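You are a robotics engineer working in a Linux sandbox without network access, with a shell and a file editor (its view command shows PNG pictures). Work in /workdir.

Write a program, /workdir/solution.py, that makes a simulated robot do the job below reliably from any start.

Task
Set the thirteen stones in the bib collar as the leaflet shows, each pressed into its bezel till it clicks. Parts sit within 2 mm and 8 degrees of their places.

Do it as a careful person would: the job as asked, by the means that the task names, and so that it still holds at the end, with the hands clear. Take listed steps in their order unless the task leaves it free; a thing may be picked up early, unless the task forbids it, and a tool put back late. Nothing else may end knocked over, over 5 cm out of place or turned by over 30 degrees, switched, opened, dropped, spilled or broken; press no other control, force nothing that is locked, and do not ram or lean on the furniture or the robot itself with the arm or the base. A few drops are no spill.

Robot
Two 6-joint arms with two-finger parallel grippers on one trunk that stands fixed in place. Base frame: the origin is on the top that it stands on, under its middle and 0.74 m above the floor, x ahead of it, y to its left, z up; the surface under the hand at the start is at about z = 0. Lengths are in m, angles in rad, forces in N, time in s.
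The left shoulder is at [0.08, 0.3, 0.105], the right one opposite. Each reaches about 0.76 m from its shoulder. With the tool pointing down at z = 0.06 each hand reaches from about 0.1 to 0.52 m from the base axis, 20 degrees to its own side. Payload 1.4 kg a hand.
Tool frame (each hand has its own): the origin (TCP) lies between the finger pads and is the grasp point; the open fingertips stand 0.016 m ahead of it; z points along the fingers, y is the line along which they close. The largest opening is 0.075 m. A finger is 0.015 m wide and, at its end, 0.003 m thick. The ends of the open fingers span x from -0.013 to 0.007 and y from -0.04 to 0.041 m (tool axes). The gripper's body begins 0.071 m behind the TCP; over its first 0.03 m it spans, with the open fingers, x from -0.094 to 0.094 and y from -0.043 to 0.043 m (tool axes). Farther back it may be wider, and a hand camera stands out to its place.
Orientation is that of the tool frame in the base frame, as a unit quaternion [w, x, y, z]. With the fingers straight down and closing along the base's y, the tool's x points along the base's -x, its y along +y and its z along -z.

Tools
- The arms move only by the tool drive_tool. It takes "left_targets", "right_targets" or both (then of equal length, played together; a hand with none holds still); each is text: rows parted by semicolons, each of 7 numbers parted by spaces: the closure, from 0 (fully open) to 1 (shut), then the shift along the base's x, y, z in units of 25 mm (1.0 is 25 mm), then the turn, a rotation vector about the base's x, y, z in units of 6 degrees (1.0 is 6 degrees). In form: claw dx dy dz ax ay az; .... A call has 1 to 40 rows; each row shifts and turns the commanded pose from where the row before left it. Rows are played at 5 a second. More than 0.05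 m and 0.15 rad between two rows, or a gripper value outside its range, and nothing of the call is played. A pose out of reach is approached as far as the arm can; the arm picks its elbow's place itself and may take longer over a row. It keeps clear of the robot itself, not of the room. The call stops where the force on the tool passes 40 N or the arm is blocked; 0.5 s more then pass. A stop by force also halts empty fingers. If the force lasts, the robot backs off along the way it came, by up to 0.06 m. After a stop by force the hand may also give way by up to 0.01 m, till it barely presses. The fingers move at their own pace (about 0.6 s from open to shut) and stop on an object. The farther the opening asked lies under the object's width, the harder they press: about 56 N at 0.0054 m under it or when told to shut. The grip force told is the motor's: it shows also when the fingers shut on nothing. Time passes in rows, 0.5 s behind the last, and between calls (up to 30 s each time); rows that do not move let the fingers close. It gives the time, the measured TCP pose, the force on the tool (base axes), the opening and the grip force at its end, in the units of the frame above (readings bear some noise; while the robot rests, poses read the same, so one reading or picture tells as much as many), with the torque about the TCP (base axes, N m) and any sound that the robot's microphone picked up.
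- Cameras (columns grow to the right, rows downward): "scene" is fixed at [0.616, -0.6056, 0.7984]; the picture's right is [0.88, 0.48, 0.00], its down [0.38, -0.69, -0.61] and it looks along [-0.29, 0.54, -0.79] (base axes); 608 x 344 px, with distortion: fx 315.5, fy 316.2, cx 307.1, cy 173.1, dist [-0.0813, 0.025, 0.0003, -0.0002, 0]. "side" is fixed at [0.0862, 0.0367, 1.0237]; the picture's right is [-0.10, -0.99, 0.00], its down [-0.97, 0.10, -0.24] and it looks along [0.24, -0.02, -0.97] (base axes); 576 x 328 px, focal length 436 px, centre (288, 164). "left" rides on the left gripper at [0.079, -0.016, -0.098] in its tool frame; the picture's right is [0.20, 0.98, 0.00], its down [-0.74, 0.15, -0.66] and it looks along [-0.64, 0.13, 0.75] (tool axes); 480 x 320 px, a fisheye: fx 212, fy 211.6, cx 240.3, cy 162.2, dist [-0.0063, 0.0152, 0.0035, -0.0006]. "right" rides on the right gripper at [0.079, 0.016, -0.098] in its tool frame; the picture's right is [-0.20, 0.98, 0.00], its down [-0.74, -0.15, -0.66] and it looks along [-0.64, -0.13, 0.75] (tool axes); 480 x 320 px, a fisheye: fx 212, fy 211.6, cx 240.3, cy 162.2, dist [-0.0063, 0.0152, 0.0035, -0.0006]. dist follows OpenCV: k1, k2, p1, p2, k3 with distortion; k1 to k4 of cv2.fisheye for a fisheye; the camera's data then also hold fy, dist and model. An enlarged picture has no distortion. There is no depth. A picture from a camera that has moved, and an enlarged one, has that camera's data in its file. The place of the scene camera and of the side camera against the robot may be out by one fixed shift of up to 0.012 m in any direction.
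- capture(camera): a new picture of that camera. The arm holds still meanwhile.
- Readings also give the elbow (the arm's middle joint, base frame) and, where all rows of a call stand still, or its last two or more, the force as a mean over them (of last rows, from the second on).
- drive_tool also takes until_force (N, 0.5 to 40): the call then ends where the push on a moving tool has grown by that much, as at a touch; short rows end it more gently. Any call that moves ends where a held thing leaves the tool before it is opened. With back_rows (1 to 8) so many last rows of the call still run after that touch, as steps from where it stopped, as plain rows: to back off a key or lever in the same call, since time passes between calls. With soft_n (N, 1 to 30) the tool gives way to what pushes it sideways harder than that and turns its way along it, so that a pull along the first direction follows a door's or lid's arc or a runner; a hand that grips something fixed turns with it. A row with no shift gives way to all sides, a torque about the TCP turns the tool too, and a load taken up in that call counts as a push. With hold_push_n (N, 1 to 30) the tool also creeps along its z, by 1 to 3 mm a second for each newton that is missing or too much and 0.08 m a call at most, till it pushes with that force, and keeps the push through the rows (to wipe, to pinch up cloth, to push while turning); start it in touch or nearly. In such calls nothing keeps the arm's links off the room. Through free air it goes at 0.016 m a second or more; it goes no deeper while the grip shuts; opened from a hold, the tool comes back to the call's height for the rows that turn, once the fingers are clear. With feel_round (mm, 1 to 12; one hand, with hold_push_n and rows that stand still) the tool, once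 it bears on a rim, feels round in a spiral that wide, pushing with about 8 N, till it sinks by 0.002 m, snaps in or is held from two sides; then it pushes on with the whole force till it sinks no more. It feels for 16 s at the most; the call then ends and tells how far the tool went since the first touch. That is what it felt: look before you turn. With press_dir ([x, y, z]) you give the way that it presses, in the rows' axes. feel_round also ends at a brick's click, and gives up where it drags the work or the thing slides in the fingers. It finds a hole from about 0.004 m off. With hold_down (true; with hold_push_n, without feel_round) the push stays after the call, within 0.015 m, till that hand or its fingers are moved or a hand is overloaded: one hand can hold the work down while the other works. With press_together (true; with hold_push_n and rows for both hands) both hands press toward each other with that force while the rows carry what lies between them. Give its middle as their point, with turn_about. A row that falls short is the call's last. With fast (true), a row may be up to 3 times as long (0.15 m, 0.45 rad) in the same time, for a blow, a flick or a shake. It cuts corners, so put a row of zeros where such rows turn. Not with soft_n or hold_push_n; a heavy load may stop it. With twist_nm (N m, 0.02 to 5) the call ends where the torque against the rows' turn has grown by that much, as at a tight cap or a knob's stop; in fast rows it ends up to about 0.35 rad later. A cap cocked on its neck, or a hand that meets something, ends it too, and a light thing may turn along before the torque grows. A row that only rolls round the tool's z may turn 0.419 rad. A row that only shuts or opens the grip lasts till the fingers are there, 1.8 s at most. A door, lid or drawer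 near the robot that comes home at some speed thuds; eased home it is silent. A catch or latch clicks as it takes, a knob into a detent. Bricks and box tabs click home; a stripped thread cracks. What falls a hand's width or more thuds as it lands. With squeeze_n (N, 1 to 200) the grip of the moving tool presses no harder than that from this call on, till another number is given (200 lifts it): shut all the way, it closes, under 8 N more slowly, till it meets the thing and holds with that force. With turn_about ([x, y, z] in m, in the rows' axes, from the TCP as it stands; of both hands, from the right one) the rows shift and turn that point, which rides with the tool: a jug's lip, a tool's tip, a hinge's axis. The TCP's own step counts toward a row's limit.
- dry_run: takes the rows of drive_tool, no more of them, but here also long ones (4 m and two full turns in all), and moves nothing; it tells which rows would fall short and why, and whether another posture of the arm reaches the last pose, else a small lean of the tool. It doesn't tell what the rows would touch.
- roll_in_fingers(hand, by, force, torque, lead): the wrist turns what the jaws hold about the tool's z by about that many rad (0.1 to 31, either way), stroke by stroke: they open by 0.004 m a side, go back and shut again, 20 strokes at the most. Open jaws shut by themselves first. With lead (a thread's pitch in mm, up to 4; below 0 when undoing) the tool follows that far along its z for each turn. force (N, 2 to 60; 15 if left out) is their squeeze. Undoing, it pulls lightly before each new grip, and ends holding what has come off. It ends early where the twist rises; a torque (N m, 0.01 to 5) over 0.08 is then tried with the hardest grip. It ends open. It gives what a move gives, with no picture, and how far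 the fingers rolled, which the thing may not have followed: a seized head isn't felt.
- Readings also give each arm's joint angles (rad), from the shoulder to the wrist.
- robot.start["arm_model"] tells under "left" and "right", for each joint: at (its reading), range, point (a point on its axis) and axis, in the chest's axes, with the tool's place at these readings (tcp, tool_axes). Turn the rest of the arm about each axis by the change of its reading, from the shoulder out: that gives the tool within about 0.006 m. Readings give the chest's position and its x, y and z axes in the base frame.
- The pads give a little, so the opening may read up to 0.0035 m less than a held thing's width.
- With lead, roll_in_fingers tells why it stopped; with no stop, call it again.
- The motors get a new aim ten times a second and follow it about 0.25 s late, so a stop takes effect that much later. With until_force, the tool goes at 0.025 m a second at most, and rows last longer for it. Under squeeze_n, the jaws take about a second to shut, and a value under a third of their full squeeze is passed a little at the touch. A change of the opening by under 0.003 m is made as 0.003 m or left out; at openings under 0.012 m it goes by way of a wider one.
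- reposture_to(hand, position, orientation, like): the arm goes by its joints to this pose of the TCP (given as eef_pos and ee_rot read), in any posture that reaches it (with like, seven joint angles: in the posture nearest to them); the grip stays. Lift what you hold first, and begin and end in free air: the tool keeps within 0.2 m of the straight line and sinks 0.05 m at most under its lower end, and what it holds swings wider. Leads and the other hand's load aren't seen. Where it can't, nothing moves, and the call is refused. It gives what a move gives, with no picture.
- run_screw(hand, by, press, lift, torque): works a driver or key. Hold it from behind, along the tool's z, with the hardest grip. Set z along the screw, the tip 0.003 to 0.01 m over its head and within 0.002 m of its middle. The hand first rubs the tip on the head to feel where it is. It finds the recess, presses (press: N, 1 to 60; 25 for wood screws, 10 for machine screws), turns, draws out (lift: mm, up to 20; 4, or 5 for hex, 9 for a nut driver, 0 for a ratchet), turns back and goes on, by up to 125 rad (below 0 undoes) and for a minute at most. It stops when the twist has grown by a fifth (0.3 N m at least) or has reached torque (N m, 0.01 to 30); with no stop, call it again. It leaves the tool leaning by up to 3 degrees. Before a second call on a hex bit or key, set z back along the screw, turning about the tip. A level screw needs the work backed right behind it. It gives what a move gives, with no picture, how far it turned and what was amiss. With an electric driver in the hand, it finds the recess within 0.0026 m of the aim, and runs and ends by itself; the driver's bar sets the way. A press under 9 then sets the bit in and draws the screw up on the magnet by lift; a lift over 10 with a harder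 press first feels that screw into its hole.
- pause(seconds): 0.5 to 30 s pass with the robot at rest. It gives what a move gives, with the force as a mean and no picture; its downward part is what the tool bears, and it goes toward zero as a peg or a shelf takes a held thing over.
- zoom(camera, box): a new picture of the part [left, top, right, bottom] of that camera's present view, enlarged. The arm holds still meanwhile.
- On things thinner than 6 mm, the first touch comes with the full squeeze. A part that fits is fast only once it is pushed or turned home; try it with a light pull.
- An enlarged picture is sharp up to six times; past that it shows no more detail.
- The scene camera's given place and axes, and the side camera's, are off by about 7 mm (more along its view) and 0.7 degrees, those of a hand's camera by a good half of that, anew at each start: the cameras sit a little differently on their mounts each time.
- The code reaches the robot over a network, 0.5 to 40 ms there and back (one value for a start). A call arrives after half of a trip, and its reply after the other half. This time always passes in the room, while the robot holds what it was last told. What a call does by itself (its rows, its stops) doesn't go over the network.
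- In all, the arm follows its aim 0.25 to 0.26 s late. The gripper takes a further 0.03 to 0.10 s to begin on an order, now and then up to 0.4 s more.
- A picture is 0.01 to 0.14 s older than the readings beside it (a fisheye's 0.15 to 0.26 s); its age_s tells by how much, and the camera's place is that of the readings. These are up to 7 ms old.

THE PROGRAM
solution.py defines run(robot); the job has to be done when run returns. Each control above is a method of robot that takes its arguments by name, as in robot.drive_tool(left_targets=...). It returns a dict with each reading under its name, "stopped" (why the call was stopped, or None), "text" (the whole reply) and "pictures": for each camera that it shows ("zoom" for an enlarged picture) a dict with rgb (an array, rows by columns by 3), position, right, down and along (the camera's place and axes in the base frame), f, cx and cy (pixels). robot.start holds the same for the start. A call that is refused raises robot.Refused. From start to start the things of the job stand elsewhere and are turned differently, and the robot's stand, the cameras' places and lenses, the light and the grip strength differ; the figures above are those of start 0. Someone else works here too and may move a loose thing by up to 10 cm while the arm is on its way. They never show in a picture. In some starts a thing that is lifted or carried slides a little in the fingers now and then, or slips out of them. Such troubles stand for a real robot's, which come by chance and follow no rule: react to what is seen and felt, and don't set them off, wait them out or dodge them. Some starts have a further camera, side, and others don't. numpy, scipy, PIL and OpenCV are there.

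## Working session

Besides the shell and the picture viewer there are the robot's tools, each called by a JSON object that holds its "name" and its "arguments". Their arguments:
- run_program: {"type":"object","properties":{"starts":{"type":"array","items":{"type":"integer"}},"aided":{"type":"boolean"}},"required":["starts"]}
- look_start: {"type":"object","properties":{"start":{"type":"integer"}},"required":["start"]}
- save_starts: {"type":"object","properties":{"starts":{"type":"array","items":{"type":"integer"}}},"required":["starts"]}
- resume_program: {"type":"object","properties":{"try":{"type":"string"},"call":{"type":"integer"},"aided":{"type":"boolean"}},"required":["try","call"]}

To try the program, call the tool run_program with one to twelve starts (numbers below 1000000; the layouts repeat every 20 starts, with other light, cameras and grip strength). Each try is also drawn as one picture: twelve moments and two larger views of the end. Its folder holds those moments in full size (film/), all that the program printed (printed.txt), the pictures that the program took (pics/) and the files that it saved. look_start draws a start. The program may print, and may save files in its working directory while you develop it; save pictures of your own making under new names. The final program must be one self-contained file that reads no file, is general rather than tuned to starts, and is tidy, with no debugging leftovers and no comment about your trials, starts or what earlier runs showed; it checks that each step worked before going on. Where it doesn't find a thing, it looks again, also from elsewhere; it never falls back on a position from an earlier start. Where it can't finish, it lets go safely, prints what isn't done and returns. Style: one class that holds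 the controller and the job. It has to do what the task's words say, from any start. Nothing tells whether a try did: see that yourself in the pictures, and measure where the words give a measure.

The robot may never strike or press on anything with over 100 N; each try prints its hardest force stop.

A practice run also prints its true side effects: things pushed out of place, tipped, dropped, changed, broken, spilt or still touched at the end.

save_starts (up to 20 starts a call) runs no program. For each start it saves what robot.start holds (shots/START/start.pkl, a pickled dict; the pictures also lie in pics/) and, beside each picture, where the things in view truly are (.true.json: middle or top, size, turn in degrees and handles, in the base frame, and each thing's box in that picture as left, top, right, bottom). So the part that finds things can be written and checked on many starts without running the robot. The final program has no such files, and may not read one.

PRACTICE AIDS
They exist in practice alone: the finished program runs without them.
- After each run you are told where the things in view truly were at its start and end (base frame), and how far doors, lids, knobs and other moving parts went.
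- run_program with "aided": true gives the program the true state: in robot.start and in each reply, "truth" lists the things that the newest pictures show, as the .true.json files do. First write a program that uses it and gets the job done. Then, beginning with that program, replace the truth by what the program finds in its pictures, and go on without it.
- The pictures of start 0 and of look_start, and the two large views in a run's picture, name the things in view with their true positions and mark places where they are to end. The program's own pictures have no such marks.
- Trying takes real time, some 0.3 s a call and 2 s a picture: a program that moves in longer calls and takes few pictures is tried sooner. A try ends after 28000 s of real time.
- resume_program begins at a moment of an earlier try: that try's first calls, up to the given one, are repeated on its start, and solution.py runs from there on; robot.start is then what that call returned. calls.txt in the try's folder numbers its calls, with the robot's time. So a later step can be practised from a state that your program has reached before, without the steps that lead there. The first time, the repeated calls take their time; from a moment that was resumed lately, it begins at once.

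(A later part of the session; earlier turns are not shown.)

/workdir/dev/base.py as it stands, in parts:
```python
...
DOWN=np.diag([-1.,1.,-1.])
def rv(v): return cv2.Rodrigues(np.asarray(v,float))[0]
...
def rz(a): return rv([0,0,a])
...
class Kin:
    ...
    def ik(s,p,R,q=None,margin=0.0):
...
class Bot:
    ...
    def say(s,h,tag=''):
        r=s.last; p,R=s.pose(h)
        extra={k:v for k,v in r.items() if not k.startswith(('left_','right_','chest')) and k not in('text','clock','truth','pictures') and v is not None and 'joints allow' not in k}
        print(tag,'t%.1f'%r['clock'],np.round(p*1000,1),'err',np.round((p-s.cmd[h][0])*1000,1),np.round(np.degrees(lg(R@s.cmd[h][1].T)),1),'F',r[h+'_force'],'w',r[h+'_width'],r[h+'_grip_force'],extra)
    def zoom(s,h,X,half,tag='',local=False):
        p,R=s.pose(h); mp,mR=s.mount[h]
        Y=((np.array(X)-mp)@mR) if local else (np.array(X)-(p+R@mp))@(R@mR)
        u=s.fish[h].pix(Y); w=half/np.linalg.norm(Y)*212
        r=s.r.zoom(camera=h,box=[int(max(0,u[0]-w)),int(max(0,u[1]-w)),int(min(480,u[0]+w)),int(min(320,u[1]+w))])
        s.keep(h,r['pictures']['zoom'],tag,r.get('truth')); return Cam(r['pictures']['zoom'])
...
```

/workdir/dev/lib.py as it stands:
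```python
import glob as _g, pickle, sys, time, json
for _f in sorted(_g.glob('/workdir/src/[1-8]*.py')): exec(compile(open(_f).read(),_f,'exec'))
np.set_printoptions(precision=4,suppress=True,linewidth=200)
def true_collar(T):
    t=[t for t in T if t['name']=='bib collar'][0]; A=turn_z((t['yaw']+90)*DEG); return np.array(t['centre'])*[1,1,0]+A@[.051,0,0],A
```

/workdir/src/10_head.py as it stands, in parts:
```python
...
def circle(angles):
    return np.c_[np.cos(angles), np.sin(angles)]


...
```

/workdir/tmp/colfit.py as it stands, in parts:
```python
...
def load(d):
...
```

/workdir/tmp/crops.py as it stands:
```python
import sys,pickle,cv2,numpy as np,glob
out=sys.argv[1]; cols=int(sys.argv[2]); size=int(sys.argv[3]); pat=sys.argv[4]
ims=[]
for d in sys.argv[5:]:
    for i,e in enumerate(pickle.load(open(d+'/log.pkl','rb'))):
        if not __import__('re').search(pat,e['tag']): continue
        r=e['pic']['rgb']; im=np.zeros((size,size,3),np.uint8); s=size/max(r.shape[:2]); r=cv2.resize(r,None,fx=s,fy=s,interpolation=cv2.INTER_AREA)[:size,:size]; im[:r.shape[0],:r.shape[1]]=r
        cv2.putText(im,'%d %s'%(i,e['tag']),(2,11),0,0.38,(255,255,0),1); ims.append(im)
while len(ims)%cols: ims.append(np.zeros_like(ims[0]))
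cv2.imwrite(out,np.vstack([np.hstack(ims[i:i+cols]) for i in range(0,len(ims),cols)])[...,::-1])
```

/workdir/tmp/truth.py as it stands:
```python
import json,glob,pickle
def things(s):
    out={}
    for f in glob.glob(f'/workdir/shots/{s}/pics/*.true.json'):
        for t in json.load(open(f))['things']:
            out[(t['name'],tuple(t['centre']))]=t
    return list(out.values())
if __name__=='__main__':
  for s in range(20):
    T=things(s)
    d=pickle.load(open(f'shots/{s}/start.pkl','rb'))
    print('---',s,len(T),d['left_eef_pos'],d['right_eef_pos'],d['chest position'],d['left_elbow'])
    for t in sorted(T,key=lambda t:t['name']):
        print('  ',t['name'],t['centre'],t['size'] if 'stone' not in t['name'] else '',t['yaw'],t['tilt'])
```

```bash
cd /workdir && cat runs/009_start5/printed.txt | cut -c1-420 | head -80
```

```text
== teal round stone left [0.382 0.19  0.018] seen [0.3663 0.1719 0.018 ] bezel [0.353  0.0107 0.    ]
down t6.9 [365.7 172.1  35.5] err [-0.6  0.2  2.5] [ 0.  -0.5  0.1] F [-3.3, 2.0, 1.0] w 0.041 0.0 {}
shut t8.0 [365.4 172.3  34.3] err [-0.9  0.4  1.3] [ 0.2 -0.2  0.1] F [-2.5, 0.3, -0.4] w 0.0135 52.2 {}
up t9.6 [365.8 172.6  52.5] err [-0.5  0.7 -5.5] [0.3 0.6 0.2] F [-1.6, -0.2, -1.3] w 0.0135 52.4 {}
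{'name': 'teal round stone', 'centre': [0.378, 0.175, 0.036], 'size': [0.016, 0.016, 0.012], 'yaw': -155.0, 'tilt': 1, 'foot_top_z': [0.03, 0.042]}
  e [-13.0291  -0.2823  -2.    ] 1
  e [-5.0291 -2.2823  3.    ] 0
  e [-0.0291 -0.2823  3.    ] 0
  e [ 0.9709 -0.2823  3.    ] 0
hover t16.9 [336.3   7.7  43. ] err [-1.3  0.5 -2.4] [ 0.4  0.3 -0.1] F [3.1, -2.2, 0.2] w 0.0135 52.7 {}
push8 t19.6 [336.6   7.1  38.3] err [ 0.3 -0.6 -4.7] [-1.  -0.9 -0. ] F [3.2, -3.0, 7.0] w 0.0135 52.0 {}
clock: 19.6
left_eef_pos: [0.3366, 0.0071, 0.0383]
left_ee_rot: [0.007, 0.381, 0.925, -0.003]
left_force: [3.2, -3.0, 7.0]
left_mean force: [4.5, -4.12, 5.69]
left_moment: [0.05, 0.0, -0.04]
left_width: 0.0135
left_grip_force: 52.0
left_joint angles: [0.812, 0.71, 0.0, 1.204, 1.211, 1.573, 0.028]
left_elbow: [0.1919, 0.161, 0.3049]
right_eef_pos: [0.3948, -0.2954, 0.123]
right_ee_rot: [-0.018, 0.0, 1.0, 0.003]
right_force: [0.3, -0.5, 0.7]
right_mean force: [0.11, -0.08, 0.01]
right_moment: [0.03, 0.01, 0.0]
right_width: 0.075
right_grip_force: 0.0
right_joint angles: [0.009, 0.456, 0.0, 1.279, 1.443, 1.564, 0.009]
right_elbow: [0.1959, -0.2989, 0.342]
left joints allow a turn about the tool's z of: [2.094, -2.094]
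chest position: [-0.0, -0.0001, 0.105]
chest axes: [[1.0, 0.0, 0.0001], [0.0, 1.0, 0.0], [-0.0001, 0.0, 1.0]]
{'name': 'teal round stone', 'centre': [0.352, 0.01, 0.022], 'size': [0.016, 0.016, 0.012], 'yaw': 179.0, 'tilt': 1, 'foot_top_z': [0.016, 0.028]}
feel t36.4 [332.5  14.1  35.5] err [-4.1  7.  -2.8] [1.6 0.9 0.1] F [0.6, -0.3, 1.0] w 0.0 29.8 {'stopped': 'stopped in row 4 (left hand): the held thing left the tool; the commanded pose is now the measured one', 'the left tool went since the first touch': [-0.0039, 0.006, -0.0031], 'stopped in row 4 (left hand)': 'the held thing left the tool; the commanded pose is now the measured one'}
clock: 36.4
left_eef_pos: [0.3325, 0.0141, 0.0355]
left_ee_rot: [-0.006, 0.38, 0.925, 0.007]
left_force: [0.6, -0.3, 1.0]
left_mean force: [-0.44, 0.56, 9.95]
left_moment: [0.04, 0.03, -0.01]
left_width: 0.0
left_grip_force: 29.8
left_joint angles: [0.81, 0.71, 0.0, 1.22, 1.227, 1.58, 0.03]
left_elbow: [0.1919, 0.161, 0.3049]
right_eef_pos: [0.3948, -0.2949, 0.1231]
right_ee_rot: [-0.017, -0.001, 1.0, 0.004]
right_force: [1.9, -1.5, 0.7]
right_mean force: [0.01, 0.06, 0.07]
right_moment: [-0.02, 0.0, 0.03]
right_width: 0.075
right_grip_force: 0.3
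right_joint angles: [0.01, 0.454, 0.0, 1.279, 1.443, 1.564, 0.009]
right_elbow: [0.1959, -0.2989, 0.342]
left joints allow a turn about the tool's z of: [2.094, -2.094]
the left tool went since the first touch: [-0.0039, 0.006, -0.0031]
chest position: [-0.0, -0.0001, 0.105]
chest axes: [[1.0, 0.0, 0.0], [0.0, 1.0, 0.0], [0.0, 0.0, 1.0]]
stopped in row 4 (left hand): the held thing left the tool; the commanded pose is now the measured one
{'name': 'teal round stone', 'centre': [0.354, 0.008, 0.022], 'size': [0.016, 0.016, 0.012], 'yaw': -165.0, 'tilt': 0, 'foot_top_z': [0.016, 0.028]}
open t37.3 [333.8  13.8  35.5] err [ 1.3 -0.3  0. ] [-0.1 -0.3 -0. ] F [0.2, 0.1, 0.2] w 0.0239 0.0 {}
{'name': 'teal round stone', 'centre': [0.354, 0.008, 0.022], 'size': [0.016, 0.016, 0.012], 'yaw': -165.0, 'tilt': 0, 'foot_top_z': [0.016, 0.028]}
== teal round stone right [ 0.352 -0.168  0.018] seen [ 0.3525 -0.1774  0.018 ] bezel [ 0.353  -0.0507  0.    ]
down t47.9 [ 353.6 -177.5   35.6] err [ 1.1 -0.1  2.6] [ 0.5 -0.7 -0.1] F [1.3, 1.1, 2.1] w 0.041 0.1 {}
shut t48.8 [ 353.4 -177.6   34.4] err [ 0.9 -0.2  1.4] [ 0.4 -0.4 -0.1] F [-2.1, -0.5, 0.5] w 0.0144 51.7 {}
up t50.2 [ 349.  -179.4   50.5] err [-3.5 -2.  -7.5] [-0.4  1.4  0.2] F [-1.3, 0.0, -1.2] w 0.0144 52.5 {}
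{'name': 'teal round stone', 'centre': [0.349, -0.174, 0.034], 'size': [0.016, 0.016, 0.012], 'yaw': -69.0, 'tilt': 3, 'foot_top_z': [0.027, 0.04]}
  e [ 1.9709 -8.7177 -1.    ] 2
  e [ 0.9709 -0.7177  3.    ] 2
  e [ 0.9709 -0.7177  3.    ] 2
  e [-0.0291  0.2823  3.    ] 2
hover t57.1 [357.6 -58.7  43.4] err [-0.2 -0.4 -2.7] [-0.2  0.3  0.1] F [2.7, 2.7, -1.1] w 0.0144 52.0 {}
push8 t59.8 [356.6 -59.2  39.3] err [-1.  -0.5 -4.1] [ 0.4 -0.5 -0. ] F [5.2, 4.8, 7.7] w 0.0144 52.1 {}
{'name': 'teal round stone', 'centre': [0.354, -0.052, 0.022], 'size': [0.016, 0.016, 0.012], 'yaw': -53.0, 'tilt': 2, 'foot_top_z': [0.016, 0.028]}
feel t76.6 [356.6 -58.9  39. ] err [ 0.   0.3 -0.3] [ 0.5  0.1 -0.7] F [-0.7, -0.3, 11.5] w 0.0144 52.1 {'the right tool went since the first touch': [0.0003, -0.0001, -0.0001]}
clock: 76.6
left_eef_pos: [0.3002, 0.2975, 0.1052]
left_ee_rot: [0.008, -0.003, 1.0, -0.001]
left_force: [2.7, -0.4, -0.7]
left_mean force: [2.38, -0.08, 0.45]
```

```bash
cd /workdir && python tmp/crops.py tmp/m.png 4 300 'held|push|feel|after' runs/009_start5 && python - <<'EOF'
import pickle
for d in ('5','7'):
  for i,e in enumerate(pickle.load(open(f'/workdir/runs/009_start{d}/log.pkl','rb'))):
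    c=[t for t in e['truth'] if t['name']=='bib collar']
    if c and e['tag'] in('push','feel','after'): print(d,i,e['tag'],c[0]['centre'],c[0]['yaw'],c[0]['tilt'])
EOF
```

```text
5 8 push [0.38, -0.02, 0.015] -90.0 0
5 9 feel [0.382, -0.022, 0.015] -90.0 0
5 10 after [0.382, -0.022, 0.015] -90.0 0
5 19 push [0.382, -0.022, 0.015] -90.0 0
5 20 feel [0.382, -0.022, 0.015] -90.0 0
5 21 after [0.382, -0.022, 0.015] -90.0 0
5 30 push [0.381, -0.024, 0.015] -87.0 0
5 31 feel [0.382, -0.024, 0.015] -87.0 0
5 32 after [0.382, -0.024, 0.015] -87.0 0
5 41 push [0.383, -0.021, 0.015] -88.0 0
5 42 feel [0.383, -0.021, 0.015] -88.0 0
5 43 after [0.383, -0.021, 0.015] -88.0 0
7 8 push [0.38, -0.02, 0.015] -90.0 0
7 9 feel [0.38, -0.02, 0.015] -90.0 0
7 10 after [0.38, -0.02, 0.015] -90.0 0
7 19 push [0.381, -0.017, 0.015] -91.0 0
7 20 feel [0.381, -0.017, 0.015] -91.0 0
7 21 after [0.381, -0.017, 0.015] -91.0 0
7 30 push [0.384, -0.024, 0.015] -86.0 0
7 31 feel [0.384, -0.024, 0.015] -86.0 0
7 32 after [0.384, -0.024, 0.015] -86.0 0
7 41 push [0.384, -0.024, 0.015] -86.0 0
7 42 feel [0.384, -0.024, 0.015] -86.0 0
7 43 after [0.383, -0.024, 0.015] -86.0 0
```

View /workdir/tmp/m.png

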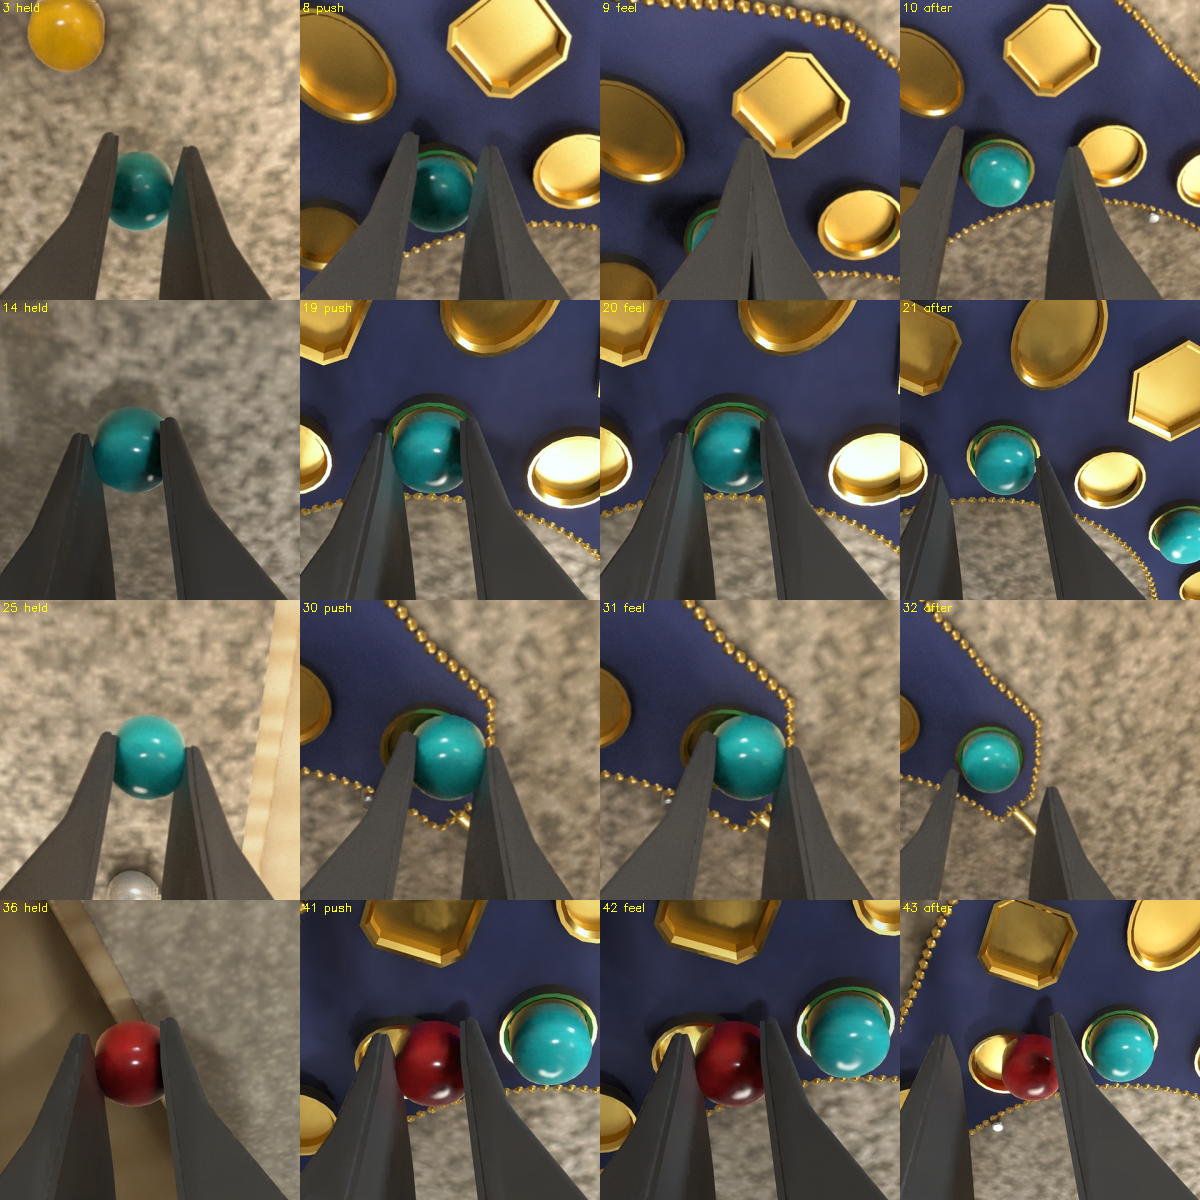

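```bash
cd /workdir
sed -n 45,66p runs/009_start5/calls.txt | cut -c1-200; cat > dev/e6.py <<'EOF'
def near(T,name,p):
    c=[t for t in T if name in t['name']]
    return min(c,key=lambda t:np.linalg.norm(np.array(t['centre'])[:2]-p[:2])) if c else None
def run(robot):
    z='1 0 0 0 0 0 0'; h='right'
    def show(r,tag):
        extra={k:v for k,v in r.items() if not k.startswith(('left_','right_','chest')) and k not in('text','truth','pictures') and v is not None and 'joints allow' not in k}
        T=robot.zoom(camera=h,box=[200,120,280,200])['truth']; p=np.array(r[h+'_eef_pos'])
        s=near(T,'stone',p); c=near(T,'collar',p)
        print(tag,p*1000,r[h+'_force'],r.get(h+'_mean force'),r[h+'_width'],extra,s['centre'],s['foot_top_z'],s['tilt'],c and (c['centre'],c['yaw']))
    for f in (10,13,16,19,22,25,30):
        show(robot.drive_tool(right_targets=';'.join([z]*6),hold_push_n=f),f)
    show(robot.drive_tool(right_targets=';'.join(['1 0 0 .1 0 0 0']*4)),'lift')
    show(robot.drive_tool(right_targets=';'.join(['1 0 0 .1 0 0 0']*4)),'lift')
EOF
cat dev/base.py dev/e6.py > solution.py
```

```text
45 45.6 s drive_tool
46 46.3 s drive_tool
47 46.3 s zoom
48 47.2 s drive_tool
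49 47.9 s drive_tool
50 47.9 s zoom
51 48.8 s drive_tool
52 49.5 s drive_tool
53 50.2 s drive_tool
54 50.2 s zoom
55 51.4 s drive_tool
56 52.1 s drive_tool
57 52.8 s drive_tool
58 52.8 s zoom
59 53.5 s drive_tool
60 54.2 s drive_tool
61 54.2 s zoom
62 54.9 s drive_tool
63 55.6 s drive_tool
64 55.7 s zoom
65 56.4 s drive_tool
66 57.1 s drive_tool
```

```bash
cd /workdir && sed -n 66,74p runs/009_start5/calls.txt | cut -c1-200
```

```text
66 57.1 s drive_tool
67 57.1 s zoom
68 59.8 s drive_tool
69 59.8 s zoom
70 76.6 s drive_tool
71 76.6 s zoom
72 77.5 s drive_tool
73 78.2 s drive_tool
74 78.9 s drive_tool
```

{"name": "resume_program", "arguments": {"try": "009_start5", "call": 69, "aided": true}}

```text
start 5: the program ran to its end; ended at 75 s after 18 calls; force stops 0; side effects: stone round is still touched; picture: runs/010_start5/film.png
truly, at the start (base frame, m): teal round stone middle [0.382, 0.19, 0.018], turned -158.0 degrees; teal round stone middle [0.475, 0.2, 0.018], turned 126.0 degrees; teal round stone middle [0.352, -0.168, 0.018], turned -69.0 degrees; teal round stone middle [0.29, 0.285, 0.018], turned -159.0 degrees; red round stone middle [0.347, -0.35, 0.018], turned -120.0 degrees; red round stone middle [0.5, -0.14, 0.018], turned -48.0 degrees; yellow round stone middle [0.345, 0.168, 0.018], turned -11.0 degrees; purple hexagon stone middle [0.198, -0.056, 0.006], turned -44.0 degrees; green drop stone middle [0.23, 0.23, 0.018], turned 116.0 degrees; white oval stone middle [0.355, 0.282, 0.018], turned -80.0 degrees; white oval stone middle [0.184, 0.185, 0.006], turned -116.0 degrees; blue square stone middle [0.425, -0.284, 0.018], turned 177.0 degrees; blue square stone middle [0.27, -0.188, 0.018], turned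 32.0 degrees; beige project board middle [0.365, -0.02, 0.009], turned -90.0 degrees; bib collar middle [0.378, -0.02, 0.015], turned -90.0 degrees; leaflet middle [0.633, 0.001, 0.133], turned -90.0 degrees
truly, at the end (base frame, m): teal round stone middle [0.354, 0.009, 0.022], turned -164.0 degrees; teal round stone middle [0.475, 0.2, 0.018], turned 126.0 degrees; teal round stone middle [0.354, -0.052, 0.021], turned -53.0 degrees; teal round stone middle [0.29, 0.285, 0.018], turned -159.0 degrees; red round stone middle [0.347, -0.35, 0.018], turned -120.0 degrees; red round stone middle [0.5, -0.14, 0.018], turned -48.0 degrees; yellow round stone middle [0.345, 0.168, 0.018], turned -11.0 degrees; purple hexagon stone middle [0.198, -0.056, 0.006], turned -44.0 degrees; green drop stone middle [0.23, 0.23, 0.018], turned 116.0 degrees; white oval stone middle [0.355, 0.282, 0.018], turned -80.0 degrees; white oval stone middle [0.184, 0.185, 0.006], turned -116.0 degrees; blue square stone middle [0.425, -0.284, 0.018], turned 177.0 degrees; blue square stone middle [0.27, -0.188, 0.018], turned 33.0 degrees; bib collar middle [0.382, -0.022, 0.015], turned -90.0 degrees; beige project board middle [0.365, -0.02, 0.009], turned -90.0 degrees; leaflet middle [0.633, 0.001, 0.133], turned -90.0 degrees
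10 [356.6 -59.4  39.1] [4.9, 5.2, 10.1] [4.74, 4.47, 10.32] 0.0144 {'clock': 61.6} [0.354, -0.052, 0.022] [0.016, 0.028] 2 ([0.382, -0.022, 0.015], -90.0)
13 [356.5 -59.4  37.9] [2.8, 3.6, 11.6] [3.83, 3.94, 12.19] 0.0144 {'clock': 63.3, 'heard': 'snap'} [0.354, -0.053, 0.021] [0.015, 0.027] 2 ([0.382, -0.022, 0.015], -90.0)
16 [356.4 -59.5  37.5] [2.8, 3.0, 15.4] [3.23, 3.56, 15.2] 0.0144 {'clock': 65.0} [0.354, -0.053, 0.021] [0.015, 0.027] 2 ([0.382, -0.022, 0.015], -90.0)
19 [356.2 -59.7  37. ] [2.1, 3.0, 19.4] [2.03, 2.9, 17.94] 0.0144 {'clock': 66.8} [0.354, -0.053, 0.021] [0.015, 0.027] 2 ([0.382, -0.022, 0.015], -90.0)
22 [356.  -59.6  36.8] [0.7, 2.2, 20.9] [1.48, 2.56, 21.0] 0.0144 {'clock': 68.5} [0.354, -0.053, 0.021] [0.015, 0.027] 2 ([0.382, -0.022, 0.015], -90.0)
25 [355.7 -59.6  36.5] [0.3, 2.0, 23.7] [0.71, 1.59, 23.8] 0.0143 {'clock': 70.2} [0.354, -0.053, 0.021] [0.015, 0.027] 2 ([0.382, -0.022, 0.015], -90.0)
30 [355.5 -60.   35.9] [-1.3, 0.3, 27.3] [-1.04, 0.67, 26.96] 0.0143 {'clock': 71.9} [0.354, -0.053, 0.021] [0.015, 0.027] 2 ([0.382, -0.022, 0.015], -90.0)
lift [355.8 -59.9  36.4] [-4.6, -3.5, 22.2] None 0.0143 {'clock': 73.3} [0.354, -0.052, 0.021] [0.015, 0.027] 2 ([0.382, -0.022, 0.015], -90.0)
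lift [356.1 -59.6  37. ] [-5.7, -3.5, 17.4] None 0.0143 {'clock': 74.6} [0.354, -0.052, 0.021] [0.015, 0.027] 2 ([0.382, -0.022, 0.015], -90.0)
```

```bash
cd /workdir
sed -i 's/A@\[.051,0,0\]/A@[.0475,0,0]/' dev/lib.py
python - <<'EOF'
import pickle
for d in ('2','6','11'):
  print(d,[(i,e['tag']) for i,e in enumerate(pickle.load(open(f'/workdir/runs/005_start{d}/log.pkl','rb')))])
EOF
python tmp/crops.py tmp/m.png 6 240 'oval|hex|drop|squ' runs/005_start2 runs/005_start6 runs/005_start11
```

```text
2 [(0, 'collar'), (1, 'collar'), (2, 'collar'), (3, 'collar'), (4, 'white oval stone 180'), (5, 'white oval stone 180'), (6, 'blue square stone 180'), (7, 'blue square stone 180'), (8, 'purple hexagon stone 0'), (9, 'purple hexagon stone 0'), (10, 'green drop stone 0'), (11, 'green drop stone 0'), (12, 'white oval stone 0'), (13, 'white oval stone 0')]
6 [(0, 'collar'), (1, 'collar'), (2, 'collar'), (3, 'collar'), (4, 'purple hexagon stone 180'), (5, 'purple hexagon stone 180'), (6, 'blue square stone 180'), (7, 'blue square stone 180'), (8, 'green drop stone 0'), (9, 'green drop stone 0'), (10, 'white oval stone 0'), (11, 'white oval stone 0'), (12, 'white oval stone 0'), (13, 'white oval stone 0')]
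11 [(0, 'collar'), (1, 'collar'), (2, 'collar'), (3, 'collar'), (4, 'teal round stone 136'), (5, 'teal round stone 136'), (6, 'purple hexagon stone 54'), (7, 'purple hexagon stone 54'), (8, 'green drop stone 0'), (9, 'green drop stone 0'), (10, 'white oval stone 0'), (11, 'white oval stone 0'), (12, 'white oval stone 0'), (13, 'white oval stone 0')]
```

View /workdir/tmp/m.png

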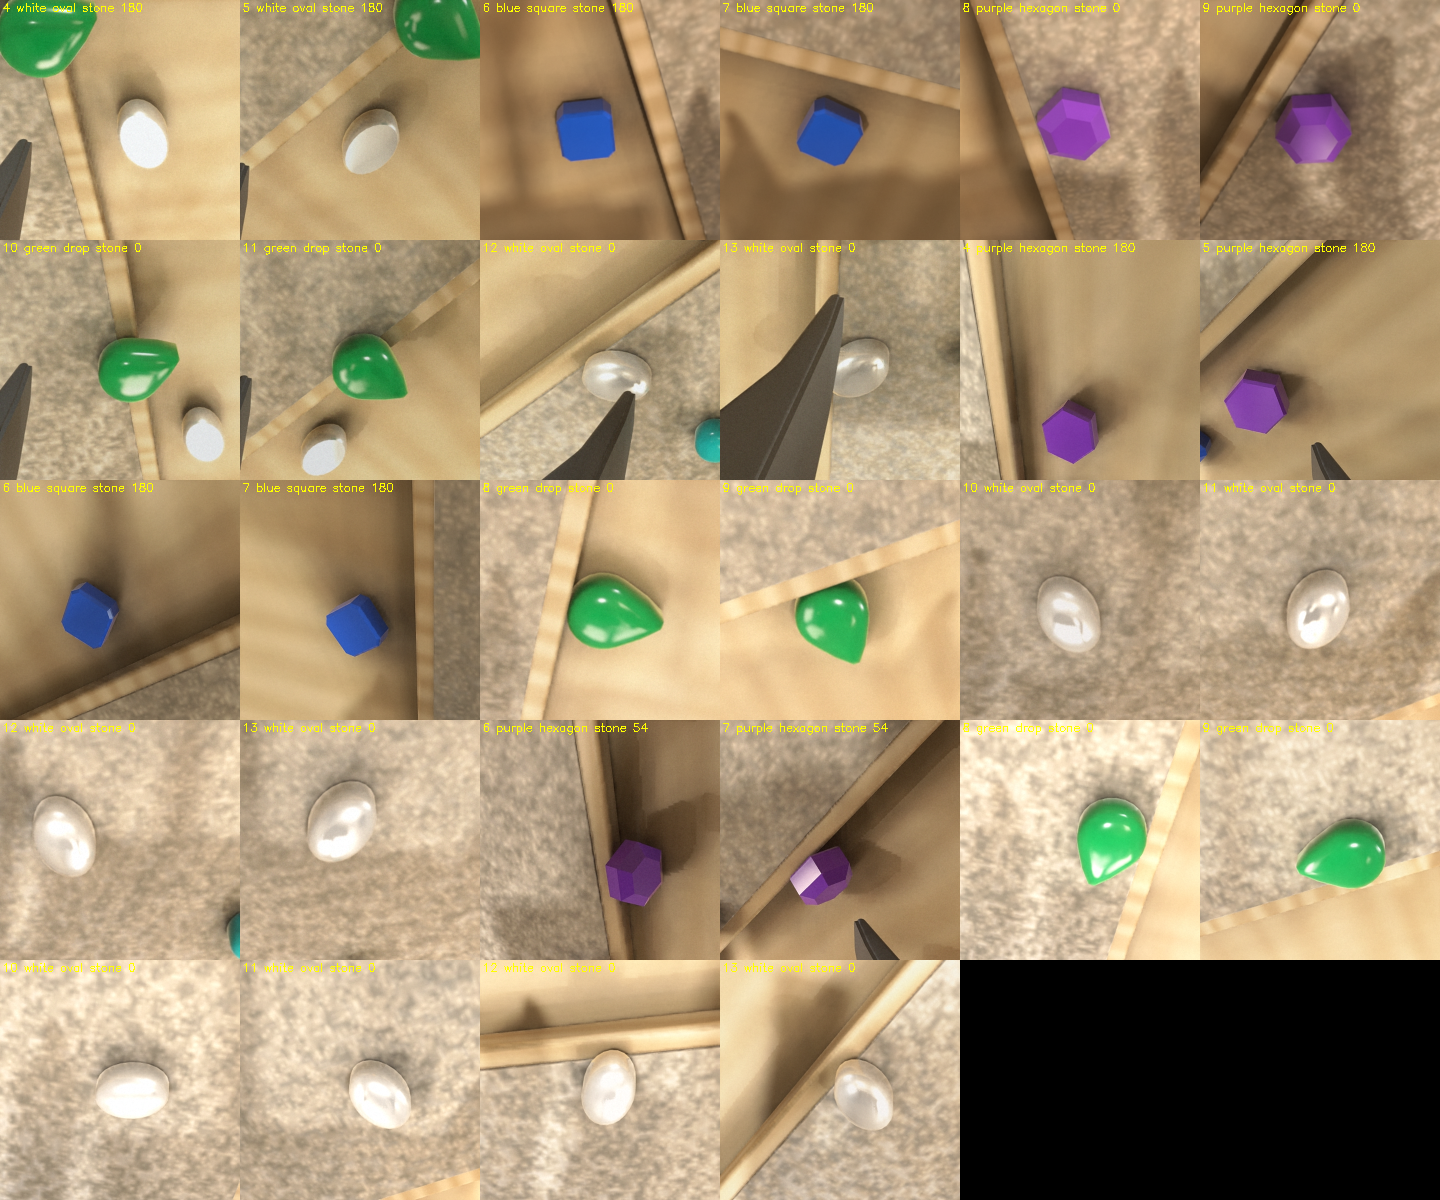

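```bash
cd /workdir && cat tmp/arm1.py tmp/arm2.py tmp/v1.py; python - <<'EOF'
import sys; sys.path.insert(0,'tmp')
from truth import things
import numpy as np,cv2
im=np.full((700,1100,3),255,np.uint8)
P=lambda u,v:(int(550-v*1200),int(300-u*1200))
cv2.rectangle(im,P(.15,.34),P(-.15,-.34),(0,0,0),1)
col=dict(teal=(160,160,0),red=(0,0,220),yellow=(0,200,230),blue=(220,60,0),white=(150,150,150),green=(0,160,0),purple=(180,0,160))
for s in range(20):
    T=things(s); b=[t for t in T if 'board' in t['name']][0]; a=np.radians(b['yaw']+90); A=np.array([[np.cos(a),-np.sin(a)],[np.sin(a),np.cos(a)]])
    for t in T:
        u,v=(np.array(t['centre'][:2])-b['centre'][:2])@A
        if 'stone' in t['name']:
            cv2.circle(im,P(u,v),9,col[t['name'].split()[0]],-1 if t['tilt'] else 1)
            if t['tilt'] not in(0,180): print(s,t['name'],round(u,3),round(v,3),t['centre'],t['tilt'],t['foot_top_z'])
        elif 'leaf' in t['name']: cv2.drawMarker(im,P(u,v),(0,0,0)); print('   leaflet',s,round(u,3),round(v,3),t['yaw']-b['yaw'],t['size'], b['centre'])
cv2.imwrite('tmp/m.png',im)
EOF
```

```text
exec(open('/workdir/dev/lib.py').read())
D=[]
for d in sys.argv[1:]:
    s=int(d.split('start')[1]); out=[]
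    for e in pickle.load(open(d+'/log.pkl','rb')):
        if e['tag']!='collar': continue
        v=as_view(e['pic']); o,A=true_collar(e['truth']); t=time.time()
        m,o2,y2=search_collar(v); t1=time.time()
        w=moved(v,A.T@(v.pos-o),A.T@v.rot); w=rough_collar_fit(w,[]); w,q=fine_collar_fit(w,[])
        out.append('%.2f(%.2f%s)'%(q,m,'' if np.linalg.norm(o2-o)<.05 else '!'))
        if q>.5: D.append(dict(s=s,h=e['h'],read=e['read'],pos=v.pos,R=v.rot,tpos=A@w.pos+o,tR=A@w.rot,o=o))
    print(s,' '.join(out),t1-t,time.time()-t1)
pickle.dump(D,open('tmp/armdata.pkl','wb')); print(len(D))
exec(open('/workdir/dev/base.py').read())
from scipy.optimize import least_squares
D=pickle.load(open('tmp/armdata.pkl','rb'))
for s in sorted({d['s'] for d in D}):
    st=pickle.load(open(f'shots/{s}/start.pkl','rb'))
    for h in('right','left'):
        K=Kin(st,h); E=[d for d in D if d['s']==s and d['h']==h]
        for d in E:
            d['p']=np.array(d['read'][h+'_eef_pos']); d['Rt']=quat(d['read'][h+'_ee_rot']); d['q'],ok=K.ik(d['p'],d['Rt'],np.array(d['read'][h+'_joint angles'])[K.idx])
        def res(x,pr=True):
            o=[]
            for d in E:
                p,R=K.fk(d['q']+x[:6]); mp=(d['pos']-d['p'])@d['Rt']; mR=d['Rt'].T@d['R']
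                cp=p+R@(mp+x[6:9]); cR=R@rv(x[9:12])@mR
                tp=d['o']+rz(x[15])@(d['tpos']-d['o'])+x[12:15]; tR=rz(x[15])@d['tR']
                # error at the TCP
                o.append(np.r_[((cp+cR@mR.T@-mp)-(tp+tR@mR.T@-mp))*1000,np.degrees(lg(cR@tR.T))])
            o=np.array(o)
            return np.r_[(o/[1,1,1,.3,.3,.3]).ravel(),x[:6]/.03,x[6:9]/.003,x[9:12]/.007,x[12:15]/.0005,x[15]/.005] if pr else o
        r=least_squares(res,np.zeros(16),x_scale=.01); x=r.x; o=res(x,False)
        print(s,h,len(E),'dq',np.degrees(x[:6]).round(1),'mount',(x[6:9]*1000).round(1),np.degrees(x[9:12]).round(1),'rms',o.std(0).round(2))
        if s==10 and h=="right":
            for d,e in zip(E,o): print('   ',e.round(1),d['q'].round(2),d['read'][h+'_force'])
exec(open('/workdir/dev/lib.py').read())
ims=[]
for s,i in((10,1),(10,3),(10,21),(17,21),(6,1),(6,14),(5,27),(17,16)):
    e=[e for e in pickle.load(open(f'runs/008_start{s}/log.pkl','rb')) if e['tag']=='collar'][i]
    v=as_view(e['pic']); o,A=true_collar(e['truth'])
    w0=moved(v,A.T@(v.pos-o),A.T@v.rot); w1=rough_collar_fit(w0,[]); w,q=fine_collar_fit(w1,[])
    im=v.rgb.astype(np.uint8).copy()
    for ww,c in((w1,(0,255,0)),(w,(255,0,0))):
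        for b in BEZELS: cv2.polylines(im,[(project(ww,lifted(b.rim,BEZEL_Z))*16).astype(np.int32)],True,c,1,cv2.LINE_AA,4)
    ims.append(cv2.resize(im,(400,400),interpolation=cv2.INTER_AREA))
cv2.imwrite('tmp/m.png',np.vstack([np.hstack(ims[:4]),np.hstack(ims[4:])])[...,::-1])
   leaflet 0 0.268 -0.003 0.0 [0.42, 0.193, 0.265] [0.365, -0.12, 0.009]
   leaflet 1 0.268 0.008 -1.0 [0.42, 0.193, 0.265] [0.365, -0.02, 0.009]
   leaflet 2 0.258 0.0 0.0 [0.42, 0.193, 0.265] [0.315, 0.03, 0.009]
3 blue square stone -0.163 -0.04 [0.202, -0.16, 0.01] 90 [-0.002, 0.021]
   leaflet 3 0.258 0.0 0.0 [0.42, 0.193, 0.265] [0.365, -0.12, 0.009]
   leaflet 4 0.264 0.011 0.0 [0.42, 0.193, 0.265] [0.414, -0.11, 0.009]
   leaflet 5 0.268 0.021 0.0 [0.42, 0.193, 0.265] [0.365, -0.02, 0.009]
   leaflet 6 0.266 -0.041 -2.0 [0.42, 0.193, 0.265] [0.365, -0.02, 0.009]
   leaflet 7 0.269 -0.008 1.0 [0.42, 0.193, 0.265] [0.365, -0.02, 0.009]
   leaflet 8 0.272 0.004 1.0 [0.42, 0.193, 0.265] [0.365, -0.12, 0.009]
   leaflet 9 0.267 -0.003 -2.0 [0.42, 0.193, 0.265] [0.365, -0.02, 0.009]
10 green drop stone -0.157 0.184 [0.208, 0.164, 0.014] 48 [-0.002, 0.03]
   leaflet 10 0.263 0.023 1.0 [0.42, 0.193, 0.265] [0.365, -0.02, 0.009]
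11 teal round stone -0.178 -0.006 [0.187, -0.026, 0.007] 136 [-0.004, 0.018]
11 purple hexagon stone -0.158 -0.203 [0.207, -0.223, 0.011] 54 [-0.001, 0.022]
   leaflet 11 0.258 0.0 0.0 [0.42, 0.193, 0.265] [0.365, -0.02, 0.009]
12 purple hexagon stone -0.157 -0.11 [0.208, -0.08, 0.012] 54 [-0.003, 0.027]
   leaflet 12 0.269 -0.039 0.0 [0.42, 0.193, 0.265] [0.365, 0.03, 0.009]
   leaflet 13 0.271 0.051 -1.0 [0.42, 0.193, 0.265] [0.365, -0.12, 0.009]
14 teal round stone -0.089 0.354 [0.226, 0.284, 0.008] 90 [-0.003, 0.019]
   leaflet 14 0.258 0.0 0.0 [0.42, 0.193, 0.265] [0.315, -0.07, 0.009]
   leaflet 15 0.261 0.014 0.0 [0.42, 0.193, 0.265] [0.365, -0.12, 0.009]
   leaflet 16 0.269 0.001 1.0 [0.42, 0.193, 0.265] [0.365, -0.12, 0.009]
   leaflet 17 0.272 -0.01 0.0 [0.42, 0.193, 0.265] [0.365, -0.12, 0.009]
   leaflet 18 0.271 -0.03 1.0 [0.42, 0.193, 0.265] [0.365, -0.12, 0.009]
   leaflet 19 0.26 0.024 1.0 [0.42, 0.193, 0.265] [0.315, -0.07, 0.009]
```

View /workdir/tmp/m.png

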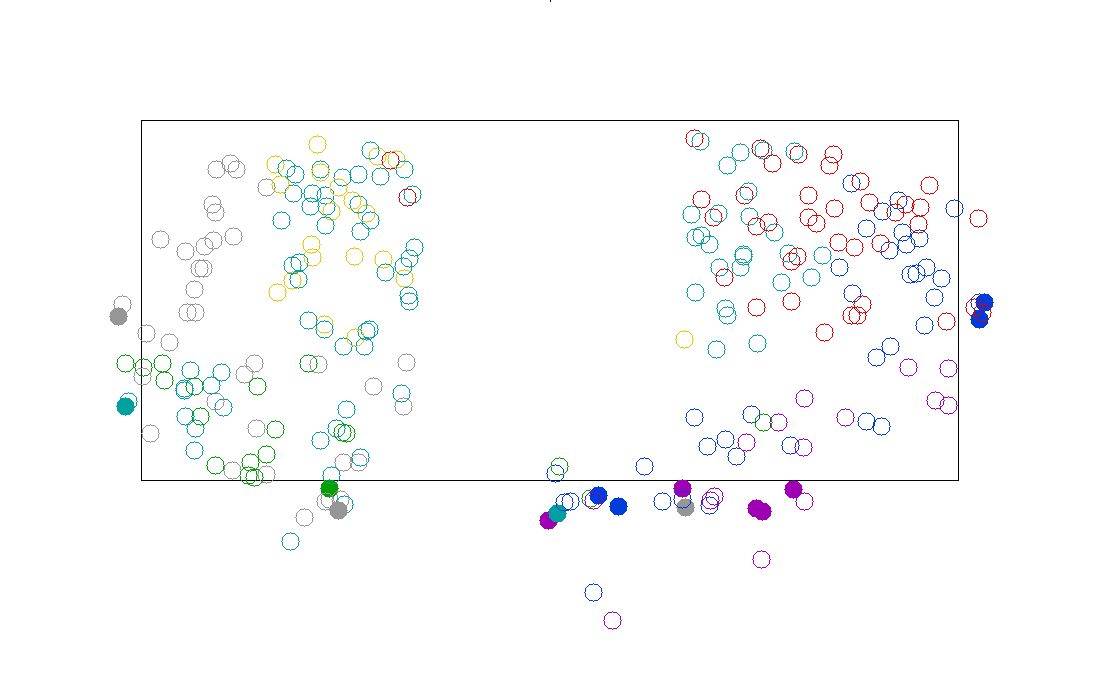

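```bash
cd /workdir && cat > dev/e7.py <<'EOF'
def run(robot):
    b=Bot(robot); rng=np.random.default_rng(int(abs(robot.start['left_eef_pos'][0])*1e4)); L=[]
    def both(t,c=1,still=0):
        rows={}
        for h in t:
            rows[h]=b.rows(h,[(*t[h],c)]).split(';')
        n=max(len(r) for r in rows.values())+still
        b.last=robot.drive_tool(**{h+'_targets':';'.join(r+['%g 0 0 0 0 0 0'%c]*(n-len(r))) for h,r in rows.items()})
        L.append(dict(cmd=dict(b.cmd),read={k:v for k,v in b.last.items() if k not in('pictures','truth','text')},still=still))
        if b.last['stopped'] or 'out of reach' in b.last['text']: print(len(L),b.last['stopped'],b.last['text'][-300:])
    for h in b.K: b.cmd[h]=(np.array([.3,.3 if h=='left' else -.3,.12]),DOWN)
    for h in b.K: b.last=robot.reposture_to(hand=h,position=list(b.cmd[h][0]),orientation=[0,0,1,0]); b.say(h)
    for k in range(8):
        t={}
        for h,sg in(('left',1),('right',-1)):
            while 1:
                r=rng.uniform(.2,.42); az=-sg*rng.uniform(-.3,.35); p=np.array([.06+r*np.cos(az),sg*.3+r*np.sin(az),.08])
                R=rz(az+rng.uniform(-1.3,1.3))@rv([0,rng.uniform(-.4,.4)*(k%2),0])@DOWN
                if b.K[h].ik(p,R,None,.15)[1]: break
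            t[h]=(p,R)
        both(t,still=2); both(t)
        for i in range(10):
            s=[.001,.002,.004,.008][rng.integers(4)]
            both({h:(t[h][0]+rng.normal(size=3)*s,rv(rng.normal(size=3)*s*4)@t[h][1]) for h in t},still=2*(i%2))
    pickle.dump((L,robot.start['arm_model']),open('dyn.pkl','wb'))
EOF
cat dev/base.py dev/e7.py > solution.py
```

```text
(no output)
```

{"name": "run_program", "arguments": {"starts": [1,9,12], "aided": true}}

```text
start 1: the program ran to its end; ended at 101 s after 98 calls; force stops 0; side effects: none; picture: runs/011_start1/film.png
truly, at the start (base frame, m): teal round stone middle [0.454, 0.178, 0.018], turned 83.0 degrees; teal round stone middle [0.445, 0.14, 0.018], turned 40.0 degrees; teal round stone middle [0.384, -0.238, 0.018], turned 33.0 degrees; teal round stone middle [0.275, 0.252, 0.018], turned -89.0 degrees; red round stone middle [0.442, -0.329, 0.018], turned 125.0 degrees; red round stone middle [0.449, -0.146, 0.018], turned -74.0 degrees; yellow round stone middle [0.478, 0.209, 0.018], turned -74.0 degrees; purple hexagon stone middle [0.181, -0.019, 0.006], turned -40.0 degrees; green drop stone middle [0.254, 0.15, 0.018], turned 148.0 degrees; white oval stone middle [0.33, 0.297, 0.018], turned 35.0 degrees; white oval stone middle [0.223, 0.245, 0.018], turned 17.0 degrees; blue square stone middle [0.383, -0.346, 0.018], turned 29.0 degrees; blue square stone middle [0.243, -0.151, 0.018], turned -14.0 degrees; beige project board middle [0.365, -0.02, 0.009], turned -90.0 degrees; bib collar middle [0.378, -0.02, 0.015], turned -90.0 degrees; leaflet middle [0.633, -0.012, 0.133], turned -91.0 degrees
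truly, at the end (base frame, m): teal round stone middle [0.454, 0.178, 0.018], turned 83.0 degrees; teal round stone middle [0.445, 0.14, 0.018], turned 40.0 degrees; teal round stone middle [0.384, -0.238, 0.018], turned 33.0 degrees; teal round stone middle [0.275, 0.252, 0.018], turned -89.0 degrees; red round stone middle [0.442, -0.329, 0.018], turned 125.0 degrees; red round stone middle [0.449, -0.146, 0.018], turned -74.0 degrees; yellow round stone middle [0.478, 0.209, 0.018], turned -74.0 degrees; purple hexagon stone middle [0.181, -0.019, 0.006], turned -40.0 degrees; green drop stone middle [0.254, 0.15, 0.018], turned 148.0 degrees; white oval stone middle [0.33, 0.297, 0.018], turned 35.0 degrees; white oval stone middle [0.223, 0.245, 0.018], turned 17.0 degrees; blue square stone middle [0.383, -0.346, 0.018], turned 29.0 degrees; blue square stone middle [0.243, -0.151, 0.018], turned -14.0 degrees; bib collar middle [0.378, -0.02, 0.015], turned -90.0 degrees; beige project board middle [0.365, -0.02, 0.009], turned -90.0 degrees; leaflet middle [0.633, -0.012, 0.133], turned -91.0 degrees
 t1.1 [300.6 298.2 120.3] err [ 0.6 -1.8  0.3] [-0.3  0.3  0. ] F [3.6, -1.4, 1.9] w 0.0749 0.1 {}
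 t2.1 [ 301.7 -298.6  119.8] err [ 1.7  1.4 -0.2] [ 0.2  0.3 -0.1] F [4.8, 0.0, 2.8] w 0.0749 0.0 {}

start 9: the program ran to its end; ended at 101 s after 98 calls; force stops 0; side effects: none; picture: runs/011_start9/film.png
truly, at the start (base frame, m): teal round stone middle [0.488, -0.179, 0.018], turned -158.0 degrees; teal round stone middle [0.468, 0.121, 0.018], turned 37.0 degrees; teal round stone middle [0.329, -0.193, 0.018], turned -75.0 degrees; teal round stone middle [0.248, 0.171, 0.018], turned -128.0 degrees; red round stone middle [0.441, -0.257, 0.018], turned 130.0 degrees; red round stone middle [0.434, -0.156, 0.018], turned 38.0 degrees; yellow round stone middle [0.399, 0.119, 0.018], turned 106.0 degrees; purple hexagon stone middle [0.198, -0.154, 0.006], turned -118.0 degrees; green drop stone middle [0.268, 0.271, 0.018], turned 88.0 degrees; white oval stone middle [0.418, 0.244, 0.018], turned -146.0 degrees; white oval stone middle [0.22, 0.216, 0.018], turned 121.0 degrees; blue square stone middle [0.448, -0.31, 0.018], turned 85.0 degrees; blue square stone middle [0.264, -0.284, 0.018], turned 171.0 degrees; beige project board middle [0.365, -0.02, 0.009], turned -90.0 degrees; bib collar middle [0.378, -0.02, 0.015], turned -90.0 degrees; leaflet middle [0.632, -0.023, 0.133], turned -92.0 degrees
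truly, at the end (base frame, m): teal round stone middle [0.488, -0.179, 0.018], turned -158.0 degrees; teal round stone middle [0.468, 0.121, 0.018], turned 37.0 degrees; teal round stone middle [0.329, -0.193, 0.018], turned -75.0 degrees; teal round stone middle [0.248, 0.171, 0.018], turned -128.0 degrees; red round stone middle [0.441, -0.257, 0.018], turned 130.0 degrees; red round stone middle [0.434, -0.156, 0.018], turned 38.0 degrees; yellow round stone middle [0.399, 0.119, 0.018], turned 106.0 degrees; purple hexagon stone middle [0.198, -0.154, 0.006], turned -118.0 degrees; green drop stone middle [0.268, 0.271, 0.018], turned 88.0 degrees; white oval stone middle [0.418, 0.244, 0.018], turned -146.0 degrees; white oval stone middle [0.22, 0.216, 0.018], turned 121.0 degrees; blue square stone middle [0.448, -0.31, 0.018], turned 85.0 degrees; blue square stone middle [0.264, -0.284, 0.018], turned 171.0 degrees; bib collar middle [0.378, -0.02, 0.015], turned -90.0 degrees; beige project board middle [0.365, -0.02, 0.009], turned -90.0 degrees; leaflet middle [0.632, -0.023, 0.133], turned -92.0 degrees
 t1.1 [301.3 298.3 119.9] err [ 1.3 -1.7 -0.1] [-0.2  0.5  0.1] F [4.5, -1.3, 1.7] w 0.075 0.0 {}
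 t2.1 [ 300.7 -298.7  120.2] err [0.7 1.3 0.2] [ 0.2  0.3 -0.2] F [4.4, -0.4, 1.5] w 0.075 0.0 {}

start 12: the program ran to its end; ended at 102 s after 98 calls; force stops 0; side effects: none; picture: runs/011_start12/film.png
truly, at the start (base frame, m): teal round stone middle [0.388, 0.167, 0.018], turned 180.0 degrees; teal round stone middle [0.422, 0.188, 0.018], turned 108.0 degrees; teal round stone middle [0.497, -0.095, 0.018], turned -149.0 degrees; teal round stone middle [0.258, 0.208, 0.018], turned 172.0 degrees; red round stone middle [0.413, -0.21, 0.018], turned -117.0 degrees; red round stone middle [0.481, 0.163, 0.018], turned 61.0 degrees; yellow round stone middle [0.461, 0.255, 0.018], turned -134.0 degrees; purple hexagon stone middle [0.208, -0.08, 0.012], turned -109.0 degrees; green drop stone middle [0.263, -0.148, 0.018], turned 92.0 degrees; white oval stone middle [0.355, 0.325, 0.018], turned -3.0 degrees; white oval stone middle [0.199, 0.205, 0.006], turned -15.0 degrees; blue square stone middle [0.462, -0.221, 0.018], turned 152.0 degrees; blue square stone middle [0.26, -0.246, 0.018], turned -88.0 degrees; beige project board middle [0.365, 0.03, 0.009], turned -90.0 degrees; bib collar middle [0.378, 0.03, 0.015], turned -90.0 degrees; leaflet middle [0.634, -0.009, 0.133], turned -90.0 degrees
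truly, at the end (base frame, m): teal round stone middle [0.388, 0.167, 0.018], turned 180.0 degrees; teal round stone middle [0.422, 0.188, 0.018], turned 108.0 degrees; teal round stone middle [0.497, -0.095, 0.018], turned -149.0 degrees; teal round stone middle [0.258, 0.208, 0.018], turned 172.0 degrees; red round stone middle [0.413, -0.21, 0.018], turned -117.0 degrees; red round stone middle [0.481, 0.163, 0.018], turned 61.0 degrees; yellow round stone middle [0.461, 0.255, 0.018], turned -134.0 degrees; purple hexagon stone middle [0.208, -0.08, 0.012], turned -109.0 degrees; green drop stone middle [0.263, -0.148, 0.018], turned 92.0 degrees; white oval stone middle [0.355, 0.325, 0.018], turned -3.0 degrees; white oval stone middle [0.199, 0.205, 0.006], turned -15.0 degrees; blue square stone middle [0.462, -0.221, 0.018], turned 152.0 degrees; blue square stone middle [0.26, -0.246, 0.018], turned -88.0 degrees; bib collar middle [0.378, 0.03, 0.015], turned -90.0 degrees; beige project board middle [0.365, 0.03, 0.009], turned -90.0 degrees
 t1.0 [300.9 297.9 119.5] err [ 0.9 -2.1 -0.5] [-0.1  0.2  0.2] F [4.3, -1.4, 2.6] w 0.075 0.0 {}
 t2.1 [ 300.1 -297.8  119. ] err [ 0.1  2.2 -1. ] [0.2 0.6 0. ] F [5.3, 1.6, 2.3] w 0.075 0.0 {}
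```

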